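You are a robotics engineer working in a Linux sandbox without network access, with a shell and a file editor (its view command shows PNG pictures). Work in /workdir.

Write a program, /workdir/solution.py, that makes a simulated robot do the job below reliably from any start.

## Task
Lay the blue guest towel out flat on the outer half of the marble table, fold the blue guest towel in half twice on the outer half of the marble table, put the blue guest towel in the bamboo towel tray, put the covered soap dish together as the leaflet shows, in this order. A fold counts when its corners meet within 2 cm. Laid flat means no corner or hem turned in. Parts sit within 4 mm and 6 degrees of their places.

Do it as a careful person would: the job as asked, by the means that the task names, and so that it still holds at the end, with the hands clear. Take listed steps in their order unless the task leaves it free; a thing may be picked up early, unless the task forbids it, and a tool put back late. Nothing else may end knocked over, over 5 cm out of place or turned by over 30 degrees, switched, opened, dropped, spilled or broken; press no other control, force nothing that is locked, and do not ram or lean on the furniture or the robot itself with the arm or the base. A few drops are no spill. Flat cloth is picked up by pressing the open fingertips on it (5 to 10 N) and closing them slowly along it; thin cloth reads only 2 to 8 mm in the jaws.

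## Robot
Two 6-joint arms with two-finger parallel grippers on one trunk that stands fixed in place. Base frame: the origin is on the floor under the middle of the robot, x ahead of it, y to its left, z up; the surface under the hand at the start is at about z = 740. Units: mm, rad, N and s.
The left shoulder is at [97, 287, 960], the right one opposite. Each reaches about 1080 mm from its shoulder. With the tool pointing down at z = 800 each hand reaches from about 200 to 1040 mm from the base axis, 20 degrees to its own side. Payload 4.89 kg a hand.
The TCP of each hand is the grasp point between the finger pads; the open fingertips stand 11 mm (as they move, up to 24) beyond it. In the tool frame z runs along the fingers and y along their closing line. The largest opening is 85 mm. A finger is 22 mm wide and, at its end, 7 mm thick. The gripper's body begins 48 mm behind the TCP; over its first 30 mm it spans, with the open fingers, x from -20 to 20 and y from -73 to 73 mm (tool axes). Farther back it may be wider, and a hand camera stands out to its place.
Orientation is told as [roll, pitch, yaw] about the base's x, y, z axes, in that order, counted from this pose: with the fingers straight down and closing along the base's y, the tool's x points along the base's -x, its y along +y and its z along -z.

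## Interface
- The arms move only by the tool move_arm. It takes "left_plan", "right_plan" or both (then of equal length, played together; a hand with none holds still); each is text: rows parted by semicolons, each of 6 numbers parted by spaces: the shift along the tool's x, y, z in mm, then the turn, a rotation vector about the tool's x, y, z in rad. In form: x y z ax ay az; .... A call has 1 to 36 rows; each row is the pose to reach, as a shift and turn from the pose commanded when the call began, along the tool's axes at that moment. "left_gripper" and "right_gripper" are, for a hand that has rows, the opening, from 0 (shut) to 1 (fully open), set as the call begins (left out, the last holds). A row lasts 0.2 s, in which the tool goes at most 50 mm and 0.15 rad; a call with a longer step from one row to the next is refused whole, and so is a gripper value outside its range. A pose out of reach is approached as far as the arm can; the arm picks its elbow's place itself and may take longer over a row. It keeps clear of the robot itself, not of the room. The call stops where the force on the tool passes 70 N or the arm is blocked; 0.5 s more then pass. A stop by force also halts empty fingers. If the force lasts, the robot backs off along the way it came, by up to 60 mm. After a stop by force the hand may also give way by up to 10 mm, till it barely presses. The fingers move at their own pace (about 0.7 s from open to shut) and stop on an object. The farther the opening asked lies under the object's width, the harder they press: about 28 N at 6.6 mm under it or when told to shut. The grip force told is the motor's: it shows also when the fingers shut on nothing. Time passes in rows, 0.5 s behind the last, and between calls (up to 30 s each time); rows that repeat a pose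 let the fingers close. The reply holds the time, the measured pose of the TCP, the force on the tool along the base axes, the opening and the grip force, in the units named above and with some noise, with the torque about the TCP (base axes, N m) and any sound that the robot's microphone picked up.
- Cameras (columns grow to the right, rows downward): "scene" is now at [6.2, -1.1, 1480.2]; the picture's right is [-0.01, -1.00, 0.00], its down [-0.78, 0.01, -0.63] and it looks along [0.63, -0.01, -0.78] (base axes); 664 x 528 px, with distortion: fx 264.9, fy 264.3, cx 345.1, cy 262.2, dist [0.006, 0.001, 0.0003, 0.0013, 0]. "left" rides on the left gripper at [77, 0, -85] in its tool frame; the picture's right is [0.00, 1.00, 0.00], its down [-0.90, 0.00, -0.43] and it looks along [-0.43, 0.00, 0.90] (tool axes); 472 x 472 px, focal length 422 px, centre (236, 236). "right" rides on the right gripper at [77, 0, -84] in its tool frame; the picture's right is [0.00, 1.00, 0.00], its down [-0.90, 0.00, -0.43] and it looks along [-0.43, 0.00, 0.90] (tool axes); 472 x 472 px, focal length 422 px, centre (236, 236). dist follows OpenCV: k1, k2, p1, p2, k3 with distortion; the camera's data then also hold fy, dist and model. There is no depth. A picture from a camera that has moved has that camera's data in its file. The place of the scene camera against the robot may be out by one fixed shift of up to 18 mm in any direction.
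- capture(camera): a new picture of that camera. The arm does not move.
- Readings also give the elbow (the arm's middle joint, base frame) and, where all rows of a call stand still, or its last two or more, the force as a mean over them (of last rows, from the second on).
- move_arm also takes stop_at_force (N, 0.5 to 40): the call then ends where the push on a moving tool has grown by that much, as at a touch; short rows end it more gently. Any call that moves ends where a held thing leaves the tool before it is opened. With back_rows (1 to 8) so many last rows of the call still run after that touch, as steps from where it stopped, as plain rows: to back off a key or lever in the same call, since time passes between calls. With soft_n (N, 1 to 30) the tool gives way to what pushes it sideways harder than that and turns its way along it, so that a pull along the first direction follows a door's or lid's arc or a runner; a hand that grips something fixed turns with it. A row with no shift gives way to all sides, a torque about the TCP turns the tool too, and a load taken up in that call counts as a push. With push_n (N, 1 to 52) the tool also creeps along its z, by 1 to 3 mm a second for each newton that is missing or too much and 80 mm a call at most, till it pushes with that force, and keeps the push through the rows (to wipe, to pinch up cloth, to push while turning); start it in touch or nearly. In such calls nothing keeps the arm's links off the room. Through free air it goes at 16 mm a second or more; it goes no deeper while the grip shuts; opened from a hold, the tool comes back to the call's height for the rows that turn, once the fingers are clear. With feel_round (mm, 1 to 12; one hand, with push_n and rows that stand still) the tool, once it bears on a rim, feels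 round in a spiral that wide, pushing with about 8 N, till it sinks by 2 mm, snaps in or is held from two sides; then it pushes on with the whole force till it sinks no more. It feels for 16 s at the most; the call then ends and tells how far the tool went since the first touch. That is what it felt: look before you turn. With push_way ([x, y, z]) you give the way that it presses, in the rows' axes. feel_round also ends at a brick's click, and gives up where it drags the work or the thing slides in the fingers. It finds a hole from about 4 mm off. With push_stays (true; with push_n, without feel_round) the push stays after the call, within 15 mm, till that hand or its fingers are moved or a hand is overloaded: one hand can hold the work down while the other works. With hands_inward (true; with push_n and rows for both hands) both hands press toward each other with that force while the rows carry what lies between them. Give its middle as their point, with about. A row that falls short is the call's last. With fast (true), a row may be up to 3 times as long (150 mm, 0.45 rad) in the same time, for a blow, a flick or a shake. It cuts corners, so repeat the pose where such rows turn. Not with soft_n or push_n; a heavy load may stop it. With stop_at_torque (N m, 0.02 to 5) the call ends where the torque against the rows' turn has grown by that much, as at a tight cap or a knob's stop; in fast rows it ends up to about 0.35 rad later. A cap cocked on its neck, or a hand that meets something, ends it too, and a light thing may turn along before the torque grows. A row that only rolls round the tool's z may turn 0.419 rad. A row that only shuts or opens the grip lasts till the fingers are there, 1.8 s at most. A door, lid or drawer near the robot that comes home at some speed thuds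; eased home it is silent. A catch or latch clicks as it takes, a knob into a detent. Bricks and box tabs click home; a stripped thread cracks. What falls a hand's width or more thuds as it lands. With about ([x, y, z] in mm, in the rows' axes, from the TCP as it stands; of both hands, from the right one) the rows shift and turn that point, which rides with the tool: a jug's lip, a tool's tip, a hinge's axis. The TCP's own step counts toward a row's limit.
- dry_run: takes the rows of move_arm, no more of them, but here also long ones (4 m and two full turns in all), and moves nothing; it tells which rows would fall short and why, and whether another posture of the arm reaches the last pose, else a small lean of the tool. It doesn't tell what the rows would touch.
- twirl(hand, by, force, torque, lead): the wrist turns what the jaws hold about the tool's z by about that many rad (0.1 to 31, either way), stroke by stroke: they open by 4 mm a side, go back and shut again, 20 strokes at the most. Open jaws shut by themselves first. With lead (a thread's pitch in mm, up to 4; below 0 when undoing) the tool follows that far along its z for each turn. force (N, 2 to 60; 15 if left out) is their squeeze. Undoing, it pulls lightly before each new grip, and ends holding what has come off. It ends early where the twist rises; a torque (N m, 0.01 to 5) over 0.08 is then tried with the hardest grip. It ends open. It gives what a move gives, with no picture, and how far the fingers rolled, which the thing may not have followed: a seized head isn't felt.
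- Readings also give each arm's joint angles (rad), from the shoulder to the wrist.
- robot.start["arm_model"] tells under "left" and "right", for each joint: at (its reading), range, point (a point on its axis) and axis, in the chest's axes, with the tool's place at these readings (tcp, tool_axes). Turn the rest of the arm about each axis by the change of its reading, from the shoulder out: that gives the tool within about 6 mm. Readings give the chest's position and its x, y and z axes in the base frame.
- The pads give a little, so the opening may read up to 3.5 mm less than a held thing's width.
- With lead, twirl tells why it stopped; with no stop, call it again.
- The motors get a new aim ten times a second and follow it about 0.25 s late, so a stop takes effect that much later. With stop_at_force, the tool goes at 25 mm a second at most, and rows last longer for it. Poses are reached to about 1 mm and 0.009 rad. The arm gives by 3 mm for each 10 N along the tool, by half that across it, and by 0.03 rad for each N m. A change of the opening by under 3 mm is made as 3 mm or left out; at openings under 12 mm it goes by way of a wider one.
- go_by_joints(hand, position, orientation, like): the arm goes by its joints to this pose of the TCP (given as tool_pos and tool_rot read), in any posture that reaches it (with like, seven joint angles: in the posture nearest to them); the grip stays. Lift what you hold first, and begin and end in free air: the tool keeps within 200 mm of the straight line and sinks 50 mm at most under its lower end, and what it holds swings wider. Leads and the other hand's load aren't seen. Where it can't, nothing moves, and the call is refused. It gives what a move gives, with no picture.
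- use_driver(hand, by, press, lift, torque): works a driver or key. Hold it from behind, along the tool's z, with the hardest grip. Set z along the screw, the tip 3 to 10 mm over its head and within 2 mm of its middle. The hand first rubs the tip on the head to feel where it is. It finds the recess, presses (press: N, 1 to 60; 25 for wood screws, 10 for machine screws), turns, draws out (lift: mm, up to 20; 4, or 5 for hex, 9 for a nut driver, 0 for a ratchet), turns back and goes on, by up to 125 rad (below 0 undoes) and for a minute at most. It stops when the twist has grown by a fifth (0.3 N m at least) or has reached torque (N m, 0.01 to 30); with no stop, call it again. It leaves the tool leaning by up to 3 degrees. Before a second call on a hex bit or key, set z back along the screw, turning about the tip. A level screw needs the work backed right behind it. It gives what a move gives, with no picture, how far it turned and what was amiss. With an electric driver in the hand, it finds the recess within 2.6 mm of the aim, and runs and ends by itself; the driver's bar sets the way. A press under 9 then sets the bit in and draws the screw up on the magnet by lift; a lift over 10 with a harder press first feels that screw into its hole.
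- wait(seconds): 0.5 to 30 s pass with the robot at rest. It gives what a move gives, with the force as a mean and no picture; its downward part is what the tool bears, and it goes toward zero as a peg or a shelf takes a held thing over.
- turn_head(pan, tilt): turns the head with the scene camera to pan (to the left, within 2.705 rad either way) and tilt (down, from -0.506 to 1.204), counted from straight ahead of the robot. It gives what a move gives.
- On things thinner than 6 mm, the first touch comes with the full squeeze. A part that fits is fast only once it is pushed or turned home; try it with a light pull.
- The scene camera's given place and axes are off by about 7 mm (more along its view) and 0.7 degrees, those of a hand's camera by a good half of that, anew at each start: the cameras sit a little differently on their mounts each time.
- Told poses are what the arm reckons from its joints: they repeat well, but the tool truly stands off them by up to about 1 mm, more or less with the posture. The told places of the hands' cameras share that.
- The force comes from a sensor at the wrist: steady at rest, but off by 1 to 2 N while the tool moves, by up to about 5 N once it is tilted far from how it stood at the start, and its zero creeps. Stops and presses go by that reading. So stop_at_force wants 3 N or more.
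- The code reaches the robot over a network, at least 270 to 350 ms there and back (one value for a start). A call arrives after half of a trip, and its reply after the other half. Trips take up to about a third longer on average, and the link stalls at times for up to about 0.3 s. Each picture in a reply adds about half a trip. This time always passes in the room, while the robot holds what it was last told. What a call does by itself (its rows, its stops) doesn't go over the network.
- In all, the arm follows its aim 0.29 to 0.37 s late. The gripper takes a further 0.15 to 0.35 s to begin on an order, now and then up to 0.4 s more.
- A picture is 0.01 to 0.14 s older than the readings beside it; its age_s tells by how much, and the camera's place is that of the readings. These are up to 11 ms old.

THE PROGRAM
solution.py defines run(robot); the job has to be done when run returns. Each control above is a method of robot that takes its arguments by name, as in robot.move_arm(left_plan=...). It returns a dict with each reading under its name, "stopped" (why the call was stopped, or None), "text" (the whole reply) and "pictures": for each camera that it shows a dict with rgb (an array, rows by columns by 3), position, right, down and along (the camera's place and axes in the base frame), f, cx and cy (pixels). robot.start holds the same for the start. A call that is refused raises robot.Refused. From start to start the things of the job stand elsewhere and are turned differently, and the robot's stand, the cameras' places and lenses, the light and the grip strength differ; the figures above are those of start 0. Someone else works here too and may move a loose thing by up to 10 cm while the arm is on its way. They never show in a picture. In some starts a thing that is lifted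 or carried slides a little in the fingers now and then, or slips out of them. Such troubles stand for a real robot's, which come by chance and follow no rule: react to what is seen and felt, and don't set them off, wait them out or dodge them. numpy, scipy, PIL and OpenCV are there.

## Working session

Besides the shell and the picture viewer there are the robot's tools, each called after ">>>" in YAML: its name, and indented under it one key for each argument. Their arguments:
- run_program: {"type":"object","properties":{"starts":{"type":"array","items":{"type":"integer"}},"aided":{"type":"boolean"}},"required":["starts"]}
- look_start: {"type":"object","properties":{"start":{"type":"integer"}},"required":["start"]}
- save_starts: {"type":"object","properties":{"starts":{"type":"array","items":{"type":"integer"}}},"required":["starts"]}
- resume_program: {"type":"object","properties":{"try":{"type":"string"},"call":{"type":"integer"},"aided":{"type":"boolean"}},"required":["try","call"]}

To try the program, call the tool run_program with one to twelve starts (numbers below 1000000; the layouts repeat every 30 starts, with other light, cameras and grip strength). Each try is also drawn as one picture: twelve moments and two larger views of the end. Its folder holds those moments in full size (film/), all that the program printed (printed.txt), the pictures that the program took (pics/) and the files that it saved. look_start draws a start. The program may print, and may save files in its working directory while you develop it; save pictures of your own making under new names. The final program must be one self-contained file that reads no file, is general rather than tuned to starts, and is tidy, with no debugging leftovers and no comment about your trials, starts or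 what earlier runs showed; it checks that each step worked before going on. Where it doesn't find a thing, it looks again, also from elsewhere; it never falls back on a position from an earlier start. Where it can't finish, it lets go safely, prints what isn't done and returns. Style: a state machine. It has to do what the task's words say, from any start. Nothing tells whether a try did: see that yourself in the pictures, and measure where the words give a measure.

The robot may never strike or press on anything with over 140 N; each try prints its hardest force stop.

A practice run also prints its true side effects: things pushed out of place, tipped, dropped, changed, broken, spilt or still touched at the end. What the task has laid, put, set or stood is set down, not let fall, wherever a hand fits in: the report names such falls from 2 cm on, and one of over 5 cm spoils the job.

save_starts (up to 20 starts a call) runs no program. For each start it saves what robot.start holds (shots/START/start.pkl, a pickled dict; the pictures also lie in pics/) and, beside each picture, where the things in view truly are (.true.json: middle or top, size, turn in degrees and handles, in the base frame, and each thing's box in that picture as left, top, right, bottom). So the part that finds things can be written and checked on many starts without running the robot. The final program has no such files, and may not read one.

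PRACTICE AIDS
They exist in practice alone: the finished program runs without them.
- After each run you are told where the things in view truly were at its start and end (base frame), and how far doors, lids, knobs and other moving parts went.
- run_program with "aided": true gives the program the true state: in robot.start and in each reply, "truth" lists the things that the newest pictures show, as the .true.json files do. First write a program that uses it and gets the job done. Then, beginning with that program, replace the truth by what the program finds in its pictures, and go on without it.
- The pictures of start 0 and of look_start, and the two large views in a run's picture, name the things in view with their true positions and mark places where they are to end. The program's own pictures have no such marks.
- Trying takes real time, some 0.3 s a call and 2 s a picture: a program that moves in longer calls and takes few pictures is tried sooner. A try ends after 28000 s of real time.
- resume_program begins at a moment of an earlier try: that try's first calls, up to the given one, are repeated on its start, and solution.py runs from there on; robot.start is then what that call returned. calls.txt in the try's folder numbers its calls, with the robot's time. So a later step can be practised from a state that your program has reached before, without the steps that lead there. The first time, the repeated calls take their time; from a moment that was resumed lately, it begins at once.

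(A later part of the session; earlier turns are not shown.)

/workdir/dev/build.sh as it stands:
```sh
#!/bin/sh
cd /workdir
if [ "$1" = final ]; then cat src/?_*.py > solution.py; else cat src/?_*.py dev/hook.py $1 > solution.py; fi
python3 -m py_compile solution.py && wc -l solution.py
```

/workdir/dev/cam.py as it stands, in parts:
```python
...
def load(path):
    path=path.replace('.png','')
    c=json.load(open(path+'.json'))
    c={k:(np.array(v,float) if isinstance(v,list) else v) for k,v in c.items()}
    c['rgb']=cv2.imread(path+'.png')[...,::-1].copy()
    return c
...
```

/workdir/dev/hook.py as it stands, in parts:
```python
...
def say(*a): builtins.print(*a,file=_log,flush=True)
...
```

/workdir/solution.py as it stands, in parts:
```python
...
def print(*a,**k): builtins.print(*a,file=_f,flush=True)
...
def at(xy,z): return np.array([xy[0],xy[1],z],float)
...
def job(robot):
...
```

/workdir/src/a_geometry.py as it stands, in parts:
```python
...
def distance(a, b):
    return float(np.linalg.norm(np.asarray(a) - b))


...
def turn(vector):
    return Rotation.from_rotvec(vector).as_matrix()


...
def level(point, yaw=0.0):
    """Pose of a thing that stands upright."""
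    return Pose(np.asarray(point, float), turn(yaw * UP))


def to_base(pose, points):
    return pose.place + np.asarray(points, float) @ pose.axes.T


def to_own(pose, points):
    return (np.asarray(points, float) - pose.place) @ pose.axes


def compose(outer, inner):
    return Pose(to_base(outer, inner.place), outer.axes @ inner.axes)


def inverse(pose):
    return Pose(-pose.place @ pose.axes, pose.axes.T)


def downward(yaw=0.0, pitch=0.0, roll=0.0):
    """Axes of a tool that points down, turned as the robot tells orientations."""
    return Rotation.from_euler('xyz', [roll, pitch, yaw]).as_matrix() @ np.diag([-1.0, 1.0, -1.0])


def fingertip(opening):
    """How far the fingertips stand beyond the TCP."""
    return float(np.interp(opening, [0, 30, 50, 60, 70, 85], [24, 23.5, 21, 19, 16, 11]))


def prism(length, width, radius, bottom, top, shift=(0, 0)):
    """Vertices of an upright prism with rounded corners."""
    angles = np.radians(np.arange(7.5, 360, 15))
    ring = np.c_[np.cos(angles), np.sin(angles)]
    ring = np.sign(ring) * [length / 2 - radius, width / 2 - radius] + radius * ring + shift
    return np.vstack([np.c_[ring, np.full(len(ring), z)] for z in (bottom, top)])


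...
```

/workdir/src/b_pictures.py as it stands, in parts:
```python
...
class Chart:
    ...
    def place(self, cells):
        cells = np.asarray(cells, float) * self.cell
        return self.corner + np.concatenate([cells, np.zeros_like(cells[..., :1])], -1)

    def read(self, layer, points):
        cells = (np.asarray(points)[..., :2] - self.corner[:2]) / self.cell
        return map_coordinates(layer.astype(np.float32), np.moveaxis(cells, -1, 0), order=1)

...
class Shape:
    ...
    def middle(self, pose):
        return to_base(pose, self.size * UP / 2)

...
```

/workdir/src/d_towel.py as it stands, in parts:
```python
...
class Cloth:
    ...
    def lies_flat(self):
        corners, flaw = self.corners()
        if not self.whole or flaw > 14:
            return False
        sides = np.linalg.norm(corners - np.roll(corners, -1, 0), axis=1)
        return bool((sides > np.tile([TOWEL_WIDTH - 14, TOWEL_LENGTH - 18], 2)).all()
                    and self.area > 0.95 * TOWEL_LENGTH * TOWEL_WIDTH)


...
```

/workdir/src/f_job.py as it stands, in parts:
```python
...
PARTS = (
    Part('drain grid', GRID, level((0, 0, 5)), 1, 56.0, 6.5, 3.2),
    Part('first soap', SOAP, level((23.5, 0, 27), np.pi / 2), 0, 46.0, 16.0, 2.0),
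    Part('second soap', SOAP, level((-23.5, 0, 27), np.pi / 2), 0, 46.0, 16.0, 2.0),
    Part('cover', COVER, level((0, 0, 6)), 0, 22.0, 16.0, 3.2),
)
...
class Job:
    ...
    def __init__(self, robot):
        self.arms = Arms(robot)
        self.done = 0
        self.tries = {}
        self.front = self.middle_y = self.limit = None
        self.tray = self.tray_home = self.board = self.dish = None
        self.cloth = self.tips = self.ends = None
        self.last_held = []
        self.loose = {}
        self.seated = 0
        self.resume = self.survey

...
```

```bash
cd /workdir; cat > dev/mock2.py <<'EOF'
"""Kinematic stand-in with a crude renderer; the towel's shape is scripted by the job's state."""
import pickle,json,numpy as np,sys,os,cv2
G={'__name__':'sol'}
os.makedirs('/tmp/mock',exist_ok=True); os.chdir('/tmp/mock')
exec(compile(open('/workdir/solution.py').read(),'solution.py','exec'),G)
globals().update({k:v for k,v in G.items() if not k.startswith('__') and k!='print'})
class Refused(Exception): pass
class Mock:
    Refused=Refused
    def __init__(s,n):
        s.start=pickle.load(open(f'/workdir/shots/{n}/start.pkl','rb'))
        T=json.load(open(f'/workdir/shots/{n}/pics/000_scene.true.json'))['things']
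        s.o={k:v for k,v in s.start.items() if k not in('pictures','arm_model')}
        s.P={h:Pose(np.array(s.o[h+'_tool_pos']),downward(*s.o[h+'_tool_rot'][::-1])) for h in HANDS}
        s.things=[]; s.held=None
        for t in T:
            sh={'bamboo drain grid':GRID,'lavender guest soap':SOAP,'china soap dish cover':COVER,'china soap dish':DISH,'soap board':BOARD,'bamboo towel tray':TRAY}.get(t['name'])
            if sh: s.things.append([sh,level(np.array(t['centre'])-UP*(14 if sh is TRAY else sh.size[2]/2),np.radians(t['yaw']+(90 if sh is BOARD else 0)))])
            if sh is BOARD: s.tx,s.ty=t['centre'][0]+5,t['centre'][1]-355
        c=np.array([s.tx,s.ty,746.]); s.towel=c+np.array([[-110,-100,0],[-50,0,0],[-60,120,0],[20,60,0],[110,20,0],[90,-70,0],[0,-60,0]])
    def rect(s,c,a,b,z): s.towel=at(c,z)+np.array([[-a,-b,0],[-a,b,0],[a,b,0],[a,-b,0]])/2
    def move_arm(s,**a):
        n=[]; st=s.spy.state; job=s.job
        for h in s.P:
            if h+'_plan' in a:
                rows=np.array([[float(v) for v in r.split()] for r in a[h+'_plan'].split(';')]); n.append(len(rows))
                assert 1<=len(rows)<=36
                q=np.vstack([np.zeros(6),rows])
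                assert np.linalg.norm(np.diff(q[:,:3],axis=0),axis=1).max()<=50,'step'
                r=Rotation.from_rotvec(q[:,3:]); assert (r[:-1].inv()*r[1:]).magnitude().max()<=.15+1e-6,'turn'
                if h+'_gripper' in a:
                    assert 0<=a[h+'_gripper']<=1; w=85*a[h+'_gripper']; was=s.o[h+'_gripper_force']; tip=to_base(s.P[h],UP*20); s.o[h+'_gripper_force']=0
                    if st=='fetch_part' and w<PARTS[job.seated].width:
                        th=min((t for t in s.things if t[0] is PARTS[job.seated].shape),key=lambda t:distance(t[1].place[:2],tip[:2])); s.held=(h,th,compose(inverse(s.P[h]),th[1])); w=PARTS[job.seated].width-1; s.o[h+'_gripper_force']=28
                    elif w==0:
                        w=5; s.o[h+'_gripper_force']=28
                        if st in('make_room','return_tray'): th=[t for t in s.things if t[0] is TRAY][0]; s.held=(h,th,compose(inverse(s.P[h]),th[1]))
                    elif was:
                        s.held=None
                        if st=='lay_out': s.rect((job.front+175,job.middle_y),296,446,746)
                        if st=='fold_lengthwise': s.rect((job.front+107,job.middle_y),150,446,746)
                        if st=='fold_across': s.rect(tip+85*LEFT,150,225,753)
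                        if st=='stow': s.rect(job.tray.place,150,225,759)
                    s.o[h+'_width']=w
                s.P[h]=compose(s.P[h],Pose(rows[-1,:3],turn(rows[-1,3:])))
                s.o[h+'_tool_pos']=list(s.P[h].place.round(1)); s.o[h+'_tool_rot']=list(Rotation.from_matrix(s.P[h].axes@np.diag([-1.,1,-1])).as_euler('xyz'))
                s.o[h+'_ft_force']=[0,0,7 if 'push_n' in a else 0]
                if s.held and s.held[0]==h:
                    old=s.held[1][1]; s.held[1][1]=compose(s.P[h],s.held[2])
                    if st=='return_tray': s.towel=s.towel+s.held[1][1].place-old.place
        assert len(set(n))==1
        s.o['t']+=.2*n[0]+1.0
        return dict(s.o,pictures={})
    def dry_run(s,**a): return dict(text='dry',stopped=None)
    def wait(s,seconds): return dict(s.o,pictures={})
    def capture(s,camera):
        s.o['t']+=.35; cam=compose(s.P[camera],CAMERA); im=np.full((1416,1416,3),(70,55,30),np.uint8)
        def poly(P,col,hull=True):
            own=to_own(cam,P)
            if own[:,2].min()<5:
                if not hull: return
                own=own[own[:,2]>5]
                if len(own)<3: return
            px=np.rint(((236+422*own[:,:2]/own[:,2:])*3-.5)*4).astype(np.int32)
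            cv2.fillPoly(im,[cv2.convexHull(px) if hull else px],col,shift=2)
        X,Y=np.meshgrid(np.linspace(s.tx-215,s.tx+600,12),np.linspace(s.ty-635,s.ty+635,12)); poly(np.c_[X.ravel(),Y.ravel(),X.ravel()*0+740],(225,225,220))
        col={TRAY:(190,140,70),BOARD:(150,160,170),DISH:(240,240,240),GRID:(170,110,50),SOAP:(180,140,210),COVER:(235,235,235)}
        L=sorted(s.things,key=lambda t:(t[0] not in(TRAY,BOARD),t[0] is not DISH,t[0].middle(t[1])[2]))
        for sh,p in L[:2]: poly(to_base(p,sh.vertices),col[sh])
        poly(s.towel,(70,130,200),False)
        for sh,p in L[2:]:
            for v,ch,c in sh.pieces[::-1]: poly(to_base(p,v),(60,100,190) if ch is blueness else col[sh])
        w=s.o[camera+'_width']
        for sd in(-1,1): poly(to_base(s.P[camera],prism(22,6.5,.5,-40,fingertip(w),(0,sd*(w/2+3.3)))),(60,60,60))
        im=cv2.resize(im,(472,472),interpolation=cv2.INTER_AREA); cv2.imwrite('/tmp/mock/%03d.png'%s.spy.n,im[...,::-1])
        return dict(text='taken',stopped=None,pictures={camera:dict(rgb=im,position=cam.place,right=cam.axes[:,0],down=cam.axes[:,1],along=cam.axes[:,2],f=422,cx=236,cy=236)})
m=Mock(int(sys.argv[1])); old=G['SETUP']
def setup(job,robot): m.job=job; m.spy=job.arms.robot; old(job,robot)
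G['SETUP']=setup
G['calibrate']=lambda p: Calibration(EXACT_MOUNT,np.ones(3),1.0)
G['run'](m); print('sim time',m.o['t'])
EOF
sed -i 's/        self.tray = self.tray_home = self.board = self.dish = None/        self.tray = self.tray_home = self.board = self.dish = self.origin = None/' src/f_job.py
dev/build.sh; time python3 dev/mock2.py 0; cat /tmp/mock/log.txt
```

```text
1431 solution.py
sim time 245.84999999999977
survey (call 0)
    1   3.0 10 l [ 400.  330. 1250.] F[0 0 0] w85.0 | r [ 400.  -90. 1250.] F[0 0 0] w85.0  
find_surroundings (call 3)
    4   6.1  7 l [ 483.   314.7 1250. ] F[0 0 0] w85.0 | r [ 483.  -305.3 1250. ] F[0 0 0] w85.0  
    front 398 limit 239
make_room (call 6)
    7   9.2  7 r [ 494.7 -440.8 1040. ] F[0 0 0] w85.0  
    fit TRAY [ 527. -401.  753.] yaw 90.0 tilt 0.0 q 1.00 d [-0.1  0.   0. ]
    9  12.3  9 r [ 526.9 -548.   778. ] F[0 0 0] w30.0  
   10  13.5  1 r [ 526.9 -548.   778. ] F[0 0 0] w5.0  
   11  15.3  4 r [ 527.1 -628.2  778. ] F[0 0 0] w5.0  
   12  16.5  1 r [ 527.1 -628.2  778. ] F[0 0 0] w30.0  
   13  18.1  3 r [ 527.1 -628.2  823. ] F[0 0 0] w30.0  
make_room (call 13)
   14  19.5  2 r [ 527.1 -628.2  900. ] F[0 0 0] w30.0  
   15  21.5  5 r [ 494.7 -521.2 1040. ] F[0 0 0] w85.0  
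    fit TRAY [ 527.1 -481.4  753. ] yaw 90.1 tilt 0.0 q 1.00 d [-0.2 -0.1  0. ]
inspect_towel (call 16)
   17  24.9 10 l [ 554.   111.1 1171.4] F[0 0 0] w85.0 | r [ 554.  -171.6 1171.4] F[0 0 0] w85.0  
    whole True area 0.168 flaw 31.9 [195.1  91.2 200.3 223.1] [(array([556.2, 117.8, 746.7]), np.float32(0.15)), (array([505.2, -96.7, 746.5]), np.float32(0.12))]
lay_out (call 19)
   20  30.2 18 l [563.3 103.5 909.6] F[0 0 0] w85.0 | r [517.9 -87.  909.6] F[0 0 0] w85.0  
   23  32.7  4 l [563.3 103.5 769.6] F[0 0 0] w52.0 | r [517.9 -87.  769.6] F[0 0 0] w52.0  
   24  34.3  3 l [563.3 103.5 769.6] F[0 0 7] w52.0 | r [517.9 -87.  769.6] F[0 0 7] w52.0 push_n 
   25  35.7  2 l [563.3 103.5 769.6] F[0 0 7] w5.0 | r [517.9 -87.  769.6] F[0 0 7] w5.0 push_n 
   26  39.5 14 l [ 535.6   95.  1174. ] F[0 0 0] w5.0 | r [ 490.4  -95.5 1174. ] F[0 0 0] w5.0  
   27  42.7 11 l [ 547.7  145.7 1174. ] F[0 0 0] w5.0 | r [ 478.3 -146.2 1174. ] F[0 0 0] w5.0 stop_at_force 
   28  47.1 17 l [ 567.3  228.4 1174. ] F[0 0 0] w5.0 | r [ 458.7 -228.9 1174. ] F[0 0 0] w5.0 stop_at_force 
   29  54.1 30 l [455.  174.7 773. ] F[0 0 0] w5.0 | r [ 455.  -235.3  773. ] F[0 0 0] w5.0  
   30  55.3  1 l [455.  174.7 773. ] F[0 0 0] w45.0 | r [ 455.  -235.3  773. ] F[0 0 0] w45.0  
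   31  56.9  3 l [455.  174.7 818. ] F[0 0 0] w45.0 | r [ 455.  -235.2  818. ] F[0 0 0] w45.0  
inspect_towel (call 31)
   32  58.3  2 l [455.  174.7 880. ] F[0 0 0] w45.0 | r [ 455.  -235.2  880. ] F[0 0 0] w45.0  
   33  62.9 18 l [ 554.   111.1 1171.4] F[0 0 0] w85.0 | r [ 554.  -171.6 1171.4] F[0 0 0] w85.0  
    whole True area 0.994 flaw 1.5 [295.5 445.5 295.5 445.5] [(array([556.2, 117.8, 746.7]), np.float32(0.15)), (array([505.2, -96.7, 746.5]), np.float32(0.12))]
fold_lengthwise (call 35)
   36  67.2 13 l [ 572.8  182.3 1036.9] F[0 0 0] w85.0 | r [ 572.7 -242.3 1036.9] F[0 0 0] w85.0  
   39  70.3  7 l [578.2 156.7 768.6] F[0 0 0] w52.0 | r [ 578.3 -217.8  768.6] F[0 0 0] w52.0  
   40  71.9  3 l [578.2 156.7 768.6] F[0 0 7] w52.0 | r [ 578.3 -217.8  768.6] F[0 0 7] w52.0 push_n 
   41  73.3  2 l [578.2 156.7 768.6] F[0 0 7] w5.0 | r [ 578.3 -217.8  768.6] F[0 0 7] w5.0 push_n 
   42  79.7 27 l [451.  158.5 778. ] F[0 0 0] w5.0 | r [ 451. -219.  778.] F[0 0 0] w5.0  
   43  80.9  1 l [451.  158.5 778. ] F[0 0 0] w36.0 | r [ 451. -219.  778.] F[0 0 0] w36.0  
   44  82.5  3 l [451.1 158.5 823. ] F[0 0 0] w36.0 | r [ 450.9 -219.   823. ] F[0 0 0] w36.0  
   45  84.3  4 l [505.1 155.8 940.7] F[0 0 0] w85.0 | r [ 504.9 -216.2  940.7] F[0 0 0] w85.0  
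    ends [(array([505. , 192.5, 740. ]), 148.0), (array([ 505., -253.,  740.]), 148.0)]
check_strip (call 47)
fold_across (call 47)
   48  89.8 19 l [ 468.   299.7 1020. ] F[0 0 0] w85.0 | r [505.  -23.3 887. ] F[0 0 0] w70.0  
   49  91.6  4 r [505.  -23.3 767. ] F[0 0 0] w70.0  
   50  93.2  3 r [505.  -23.3 767. ] F[0 0 7] w70.0 push_n 
   51  94.6  2 r [505.  -23.3 767. ] F[0 0 7] w5.0 push_n 
   52 102.8 36 r [ 533. -169.  784.] F[0 0 0] w5.0  
   53 104.0  1 r [ 533. -169.  784.] F[0 0 0] w45.0  
   54 105.6  3 r [ 533. -169.  829.] F[0 0 0] w45.0  
   55 107.6  5 r [565.6 -89.  980.6] F[0 0 0] w85.0  
    stack 224.0 150.0 True
check_stack (call 56)
stow (call 56)
   57 110.1  6 r [ 533.  -180.6  769.9] F[0 0 0] w70.0  
   58 111.7  3 r [ 533.  -180.6  769.9] F[0 0 7] w70.0 push_n 
   59 113.1  2 r [ 533.  -180.6  769.9] F[0 0 7] w5.0 push_n 
   60 121.3 36 r [ 527.2 -562.2  792. ] F[0 0 0] w5.0  
   61 122.5  1 r [ 527.2 -562.2  792. ] F[0 0 0] w45.0  
   62 124.1  3 r [ 527.2 -562.2  837. ] F[0 0 0] w45.0  
   63 126.1  5 r [ 559.6 -481.4  986.6] F[0 0 0] w85.0  
    stack 224.0 148.0 True
check_tray (call 64)
return_tray (call 64)
   65 128.3  4 r [ 494.8 -521.4 1040. ] F[0 0 0] w85.0  
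    fit TRAY [ 527.  -481.4  753. ] yaw 90.1 tilt 0.0 q 1.00 d [-0.   0.1  0. ]
   67 131.4  9 r [ 527.2 -628.4  778. ] F[0 0 0] w30.0  
   68 132.6  1 r [ 527.2 -628.4  778. ] F[0 0 0] w5.0  
   69 134.4  4 r [ 527.1 -547.8  778. ] F[0 0 0] w5.0  
   70 135.6  1 r [ 527.1 -547.8  778. ] F[0 0 0] w30.0  
   71 137.2  3 r [ 527.1 -547.8  823. ] F[0 0 0] w30.0  
return_tray (call 71)
   72 138.6  2 r [ 527.1 -547.8  900. ] F[0 0 0] w30.0  
   73 140.6  5 r [ 494.7 -440.8 1040. ] F[0 0 0] w85.0  
    fit TRAY [ 527.  -400.6  753. ] yaw 90.0 tilt 0.0 q 1.00 d [0.3 0.  0. ]
find_dish (call 74)
   75 143.0  5 r [ 468.  -360.3 1020. ] F[0 0 0] w85.0  
   76 145.4  7 l [ 483.   355.1 1250. ] F[0 0 0] w85.0  
   78 148.9 11 l [668.5 321.3 877.8] F[0 0 0] w85.0  
   80 150.9  3 l [669.2 355.1 882. ] F[0 0 0] w85.0  
    fit DISH [620.  355.  758.4] yaw 90.0 tilt 0.2 q 1.00 d [-0.  -0.3 -0.8]
fetch_part (call 81)
   82 154.0  9 l [536.7 489.3 876.3] F[0 0 0] w85.0  
    fit GRID [512.  439.9 755.1] yaw 60.0 tilt 0.3 q 1.00 d [ 0.5 -0.  -1.9]
   84 156.0  3 l [512.  439.9 864.4] F[0 0 0] w85.0  
    fit GRID [512.  440.  754.9] yaw 60.0 tilt 0.1 q 1.00 d [ 0.1  0.  -0.2]
   86 157.7  2 l [512.  440.1 814.2] F[0 0 0] w72.0  
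   87 160.1  7 l [512.  440.  779.2] F[0 0 0] w72.0 stop_at_force 
   88 161.3  1 l [512.  440.  779.2] F[0 0 0] w55.0  
place_part (call 88)
   89 164.1  9 l [619.9 355.  814.7] F[0 0 0] w55.0  
    fit GRID [620.  355.1 790.3] yaw 90.0 tilt 0.2 q 1.00 d [ 0.  -0.  -0.1]
    fit DISH [619.9 354.9 758.3] yaw 90.0 tilt 0.2 q 0.90 d [-0.1  0.1 -0. ]
   91 165.7  1 l [619.9 355.  807.7] F[0 0 0] w55.0  
   92 168.7 10 l [619.9 355.  787.7] F[0 0 0] w55.0 stop_at_force 
   93 169.9  1 l [619.9 355.  787.7] F[0 0 0] w66.0  
   94 171.3  2 l [619.8 355.  817.7] F[0 0 0] w66.0  
check_part (call 94)
   95 172.9  3 l [620.  373.3 880.4] F[0 0 0] w85.0  
    fit GRID [619.9 355.  763.5] yaw 90.0 tilt 0.2 q 1.00 d [-0.   0.  -0.9]
    fit DISH [620.  355.  758.4] yaw 90.0 tilt 0.2 q 1.00 d [-0.  0. -0.]
fetch_part (call 96)
   97 177.0 14 l [454.1 342.3 870.6] F[0 0 0] w85.0  
    fit SOAP [428.9 292.2 757.6] yaw -97.8 tilt 0.3 q 1.00 d [ 0.1 -0.2 -1.5]
   99 179.0  3 l [428.9 292.3 859.1] F[0 0 0] w85.0  
    fit SOAP [429.  292.1 757.3] yaw -97.9 tilt 0.7 q 1.00 d [ 0.1  0.1 -0.3]
  101 180.7  2 l [429.3 291.5 808.8] F[0 0 0] w62.0  
  102 183.1  7 l [429.1 291.9 773.8] F[0 0 0] w62.0 stop_at_force 
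  103 184.3  1 l [429.1 291.9 773.8] F[0 0 0] w45.0  
place_part (call 103)
  104 188.5 16 l [619.8 378.5 828.9] F[0 0 0] w45.0  
    fit SOAP [619.8 378.6 812.3] yaw 180.0 tilt 0.2 q 1.00 d [ 0.1 -0.1 -0. ]
    fit DISH [619.9 355.1 758.3] yaw 90.0 tilt 0.2 q 1.00 d [ 0.1  0.  -0. ]
  106 190.3  2 l [619.8 378.4 810.9] F[0 0 0] w45.0  
  107 192.3  5 l [619.8 378.4 801.9] F[0 0 0] w45.0 stop_at_force 
  108 193.5  1 l [619.8 378.4 801.9] F[0 0 0] w56.0  
  109 194.9  2 l [619.4 378.4 831.9] F[0 0 0] w56.0  
check_part (call 109)
  110 196.5  3 l [619.9 336.7 880.4] F[0 0 0] w85.0  
    fit SOAP [619.9 378.5 786. ] yaw 179.8 tilt 0.5 q 1.00 d [-0.  -0.  -0.4]
    fit DISH [620.  355.  758.3] yaw 90.0 tilt 0.2 q 1.00 d [ 0.1 -0.  -0. ]
fetch_part (call 111)
  112 201.8 20 l [540.  313.2 870.6] F[0 0 0] w85.0  
    fit SOAP [515.  263.  759.6] yaw -33.0 tilt 0.7 q 1.00 d [ 0.1 -0.2  0.6]
  114 203.8  3 l [515.  262.9 861.1] F[0 0 0] w85.0  
    fit SOAP [515.  263.  759.1] yaw -33.0 tilt 0.9 q 1.00 d [-0.   0.  -0.5]
  116 205.5  2 l [515.3 263.8 810.6] F[0 0 0] w62.0  
  117 207.9  7 l [515.1 263.3 775.6] F[0 0 0] w62.0 stop_at_force 
  118 209.1  1 l [515.1 263.3 775.6] F[0 0 0] w45.0  
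place_part (call 118)
  119 212.3 11 l [619.8 331.5 828.8] F[0 0 0] w45.0  
    fit SOAP [619.9 331.4 812.4] yaw -0.1 tilt 1.0 q 0.62 d [ 0.  -0.1  0. ]
    fit DISH [619.9 354.9 758.3] yaw 90.0 tilt 0.2 q 1.00 d [-0.1  0.  -0. ]
  121 214.1  2 l [619.8 332.  810.8] F[0 0 0] w45.0  
  122 216.1  5 l [619.8 332.  801.8] F[0 0 0] w45.0 stop_at_force 
  123 217.3  1 l [619.8 332.  801.8] F[0 0 0] w56.0  
  124 218.7  2 l [619.6 332.5 831.8] F[0 0 0] w56.0  
check_part (call 124)
  125 220.3  3 l [619.9 373.3 880.4] F[0 0 0] w85.0  
    fit SOAP [619.9 331.5 786.1] yaw -179.9 tilt 0.0 q 1.00 d [ 0.   0.  -0.3]
    fit DISH [619.9 354.9 758.3] yaw 90.0 tilt 0.2 q 1.00 d [-0.1  0.  -0. ]
fetch_part (call 126)
  127 224.6 15 l [767.8 504.6 929.7] F[0 0 0] w85.0  
    fit COVER [744.  455.1 786.3] yaw -104.9 tilt 0.0 q 1.00 d [-0.7  1.  -1.8]
  129 226.6  3 l [744.  455.1 917.9] F[0 0 0] w85.0  
    fit COVER [743.9 455.  786.2] yaw -105.0 tilt 0.0 q 1.00 d [ 0.1 -0.  -0.1]
  131 228.3  2 l [744.  455.  867.9] F[0 0 0] w38.0  
  132 230.7  7 l [744.  455.  832.9] F[0 0 0] w38.0 stop_at_force 
  133 231.9  1 l [744.  455.  832.9] F[0 0 0] w21.0  
place_part (call 133)
  134 235.5 13 l [619.7 354.9 866. ] F[0 0 0] w21.0  
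    fit COVER [619.8 354.9 819.2] yaw -90.0 tilt 0.2 q 0.70 d [ 0.   0.  -0.2]
    fit DISH [619.9 355.  758.3] yaw 90.0 tilt 0.2 q 0.93 d [ 0.1  0.  -0. ]
  136 237.1  1 l [619.7 354.9 859.1] F[0 0 0] w21.0  
  137 240.1 10 l [619.7 354.9 839.1] F[0 0 0] w21.0 stop_at_force 
  138 241.3  1 l [619.7 354.9 839.1] F[0 0 0] w32.0  
  139 242.7  2 l [619.6 354.9 869.1] F[0 0 0] w32.0  
check_part (call 139)
  140 244.3  3 l [623.2 354.9 933.3] F[0 0 0] w85.0  
    fit COVER [617.3 355.  793.5] yaw 89.9 tilt 3.6 q 0.65 d [0.1 2.5 0.2]
    fit DISH [619.9 354.9 758.3] yaw 90.0 tilt 0.2 q 0.00 d [-0.  0. -0.]
finish (call 141)
  142 245.8  1 l [623.2 354.9 950. ] F[0 0 0] w85.0  
wall 2
real	0m1.958s
user	0m1.967s
sys	0m0.180s
```

```bash
cd /workdir; python3 - <<'EOF'
import pickle,json
rows=[]
for n in range(30):
    T=json.load(open(f'shots/{n}/pics/000_scene.true.json'))['things']
    b=[t for t in T if t['name']=='soap board'][0]['centre']; tx,ty=b[0]+5,b[1]-355
    tw=[t for t in T if t['name']=='blue guest towel'][0]['centre']
    rows.append((n,tw[:2]))
    s=' '.join('%s(%d,%d,%d,t%d)'%(t['name'].split()[-1][:4],t['centre'][0]-tx,t['centre'][1]-ty,t['yaw'],t['tilt']) for t in T if 'tilt' in t and 'board' not in t['name'])
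    print(n,int(tx),int(ty),s)
open('dev/ids.py','w').write('IDS=%r\n'%rows+'''def which(robot):
    c=[t for t in robot.start['truth'] if t['name']=='blue guest towel'][0]['centre']
    return min(IDS,key=lambda r:distance(r[1],c[:2]))[0]
''')
EOF
```

```text
0 613 0 grid(-101,440,-120,t5) soap(-184,292,-98,t18) soap(-98,263,147,t0) cove(131,455,-105,t6) dish(7,355,-90,t0) tray(-86,-401,-90,t0)
1 663 150 grid(-110,445,134,t5) soap(-170,329,-157,t0) soap(-85,305,-93,t0) cove(120,355,-90,t0) tray(-68,-312,-98,t0) dish(7,355,-90,t0)
2 613 50 grid(-139,395,-94,t0) soap(-183,252,62,t15) soap(-106,251,-103,t14) cove(120,355,-90,t0) dish(7,355,-90,t0) tray(-69,-300,-91,t0)
3 513 200 soap(-184,251,-164,t15) soap(-142,333,-166,t0) cove(120,355,-90,t0) dish(7,355,-90,t0) leaf(279,17,-107,t0) tray(-69,-379,-89,t0)
4 613 50 grid(-80,296,-91,t5) soap(-186,330,127,t13) soap(105,281,85,t0) cove(146,418,151,t0) dish(7,355,-90,t0) tray(-66,-356,-89,t0)
5 563 100 grid(-159,387,55,t0) soap(-100,257,-44,t16) soap(60,250,175,t18) cove(175,430,143,t5) dish(7,355,-90,t0) tray(-82,-354,-88,t0)
6 663 100 grid(-148,423,-21,t5) soap(-154,273,-68,t0) soap(-85,305,-93,t0) cove(177,437,-75,t6) tray(-83,-359,-88,t0) dish(7,355,-90,t0)
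7 563 150 grid(-104,447,127,t5) soap(-155,289,-19,t0) soap(-85,305,-93,t0) cove(120,355,-90,t0) dish(7,355,-90,t0) tray(-82,-355,-90,t0) leaf(305,71,-84,t0)
8 663 50 grid(-140,446,-164,t14) soap(-133,334,-152,t0) soap(106,262,31,t0) cove(145,439,30,t5) dish(7,355,-90,t0) tray(-65,-380,-90,t0)
9 663 100 grid(-153,415,135,t0) soap(-186,253,-160,t14) soap(-111,262,-107,t0) cove(135,415,9,t0) dish(7,355,-90,t0) tray(-85,-380,-90,t0)
10 513 50 grid(-114,392,164,t0) soap(-151,305,-86,t0) soap(-85,305,-93,t0) cove(120,355,-90,t0) dish(7,355,-90,t0) tray(-75,-387,-88,t0) leaf(311,156,-90,t0)
11 563 150 grid(-151,436,-180,t5) soap(-186,255,-73,t18) soap(-120,349,159,t0) cove(120,355,-90,t0) leaf(237,4,-73,t0) dish(7,355,-90,t0) tray(-67,-382,-91,t0)
12 613 100 grid(-125,459,-15,t10) soap(-142,271,85,t0) soap(-170,362,-7,t0) cove(153,451,36,t5) dish(7,355,-90,t0) leaf(296,42,-86,t0) tray(-76,-406,-91,t0)
13 613 150 grid(-147,439,-53,t5) soap(-164,270,-101,t0) soap(-83,332,-63,t0) cove(120,355,-90,t0) dish(7,355,-90,t0) tray(-66,-337,-87,t0)
14 613 150 grid(-121,446,-156,t0) soap(-153,249,-136,t12) soap(-128,317,172,t0) cove(120,355,-90,t0) dish(7,355,-90,t0) tray(-74,-412,-89,t0)
15 713 150 grid(-169,451,-103,t5) soap(-166,332,-162,t0) soap(-82,423,-137,t0) cove(129,421,-96,t0) tray(-62,-312,-90,t0) dish(7,355,-90,t0)
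16 613 100 grid(-106,440,-150,t0) soap(-164,249,89,t15) soap(-105,342,-7,t0) cove(120,355,-90,t0) tray(-80,-315,-89,t0) dish(7,355,-90,t0)
17 663 50 grid(-124,446,63,t5) soap(-143,335,-108,t0) soap(-176,251,-125,t16) cove(171,440,-127,t5) dish(7,355,-90,t0) tray(-72,-389,-94,t0) leaf(302,45,-97,t0)
18 563 50 grid(-94,425,-110,t5) soap(-166,276,21,t0) soap(-85,305,-93,t0) cove(120,355,-90,t0) dish(7,355,-90,t0) tray(-70,-391,-90,t0)
19 663 100 grid(-125,455,-85,t5) soap(-165,313,51,t0) soap(-101,249,77,t13) cove(113,384,-85,t0) dish(7,355,-90,t0) tray(-78,-282,-93,t0)
20 613 150 grid(-118,446,88,t5) soap(-143,255,-116,t16) soap(-77,321,-26,t0) cove(180,439,106,t6) tray(-88,-345,-89,t0) dish(7,355,-90,t0)
21 613 200 grid(-92,424,-73,t5) soap(-186,382,55,t13) soap(98,249,-58,t12) cove(129,440,70,t0) dish(7,355,-90,t0) tray(-65,-380,-90,t0)
22 613 50 grid(-172,409,86,t0) soap(-165,252,74,t14) soap(-85,305,-93,t0) cove(120,355,-90,t0) dish(7,355,-90,t0) tray(-27,-275,-90,t0)
23 713 50 grid(-145,438,-126,t5) soap(-151,332,-107,t0) soap(-85,305,-93,t0) cove(120,355,-90,t0) tray(-78,-345,-91,t0) dish(7,355,-90,t0)
24 513 100 grid(-103,385,176,t0) soap(-163,296,-119,t0) soap(-76,295,74,t0) cove(152,428,-162,t5) dish(7,355,-90,t0) tray(-71,-318,-89,t0)
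25 713 0 grid(-129,451,-144,t5) soap(127,317,96,t0) soap(-131,293,-152,t0) cove(150,438,17,t5) dish(7,355,-90,t0) tray(-67,-409,-89,t0)
26 513 50 grid(-100,456,-3,t14) soap(-166,284,91,t0) soap(-72,272,-82,t0) cove(169,441,-168,t4) dish(7,355,-90,t0) leaf(269,7,-72,t0) tray(-75,-323,-88,t0)
27 563 150 grid(-118,403,-2,t0) soap(-151,305,-86,t0) soap(-85,305,-93,t0) cove(120,355,-90,t0) tray(-50,-273,-89,t0) dish(7,355,-90,t0) leaf(283,54,-88,t0)
28 663 100 grid(-110,461,179,t12) soap(-185,287,129,t13) soap(-10,251,-12,t17) cove(120,355,-90,t0) tray(-65,-380,-90,t0) dish(7,355,-90,t0)
29 713 50 grid(-133,445,-160,t0) soap(-90,204,104,t0) soap(-82,292,8,t0) cove(138,428,99,t6) dish(7,355,-90,t0) tray(-83,-396,-89,t0)
```

```bash
cd /workdir; cat > dev/x1.py <<'EOF'
def SETUP(job,robot):
    job.id=which(robot); say('start',job.id)
    job.dish_only=job.id in (5,8,11,21,26,29)
def ROUTE(job,name,out):
    if job.dish_only and name=='find_surroundings': job.done=4; return job.find_dish
    if not job.dish_only and name=='return_tray' and out==job.find_dish: return job.finish
    if name=='inspect_towel' and job.tries['lay the towel out flat']>4 and out!=job.fold_lengthwise: return job.finish
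    if job.arms.readings['t']>200: return None
    return out
EOF
sed -i 's#cat src/?_\*.py dev/hook.py $1#cat src/?_*.py dev/hook.py dev/ids.py $1#' dev/build.sh; cat dev/build.sh
sed -i 's/if not self.whole or flaw > 14:/if not self.whole or flaw > 20:/; s/TOWEL_WIDTH - 14, TOWEL_LENGTH - 18/TOWEL_WIDTH - 20, TOWEL_LENGTH - 28/; s/self.area > 0.95 \* TOWEL_LENGTH/self.area > 0.9 * TOWEL_LENGTH/' src/d_towel.py
dev/build.sh dev/x1.py
```

```text
#!/bin/sh
cd /workdir
if [ "$1" = final ]; then cat src/?_*.py > solution.py; else cat src/?_*.py dev/hook.py dev/ids.py $1 > solution.py; fi
python3 -m py_compile solution.py && wc -l solution.py
1444 solution.py
```

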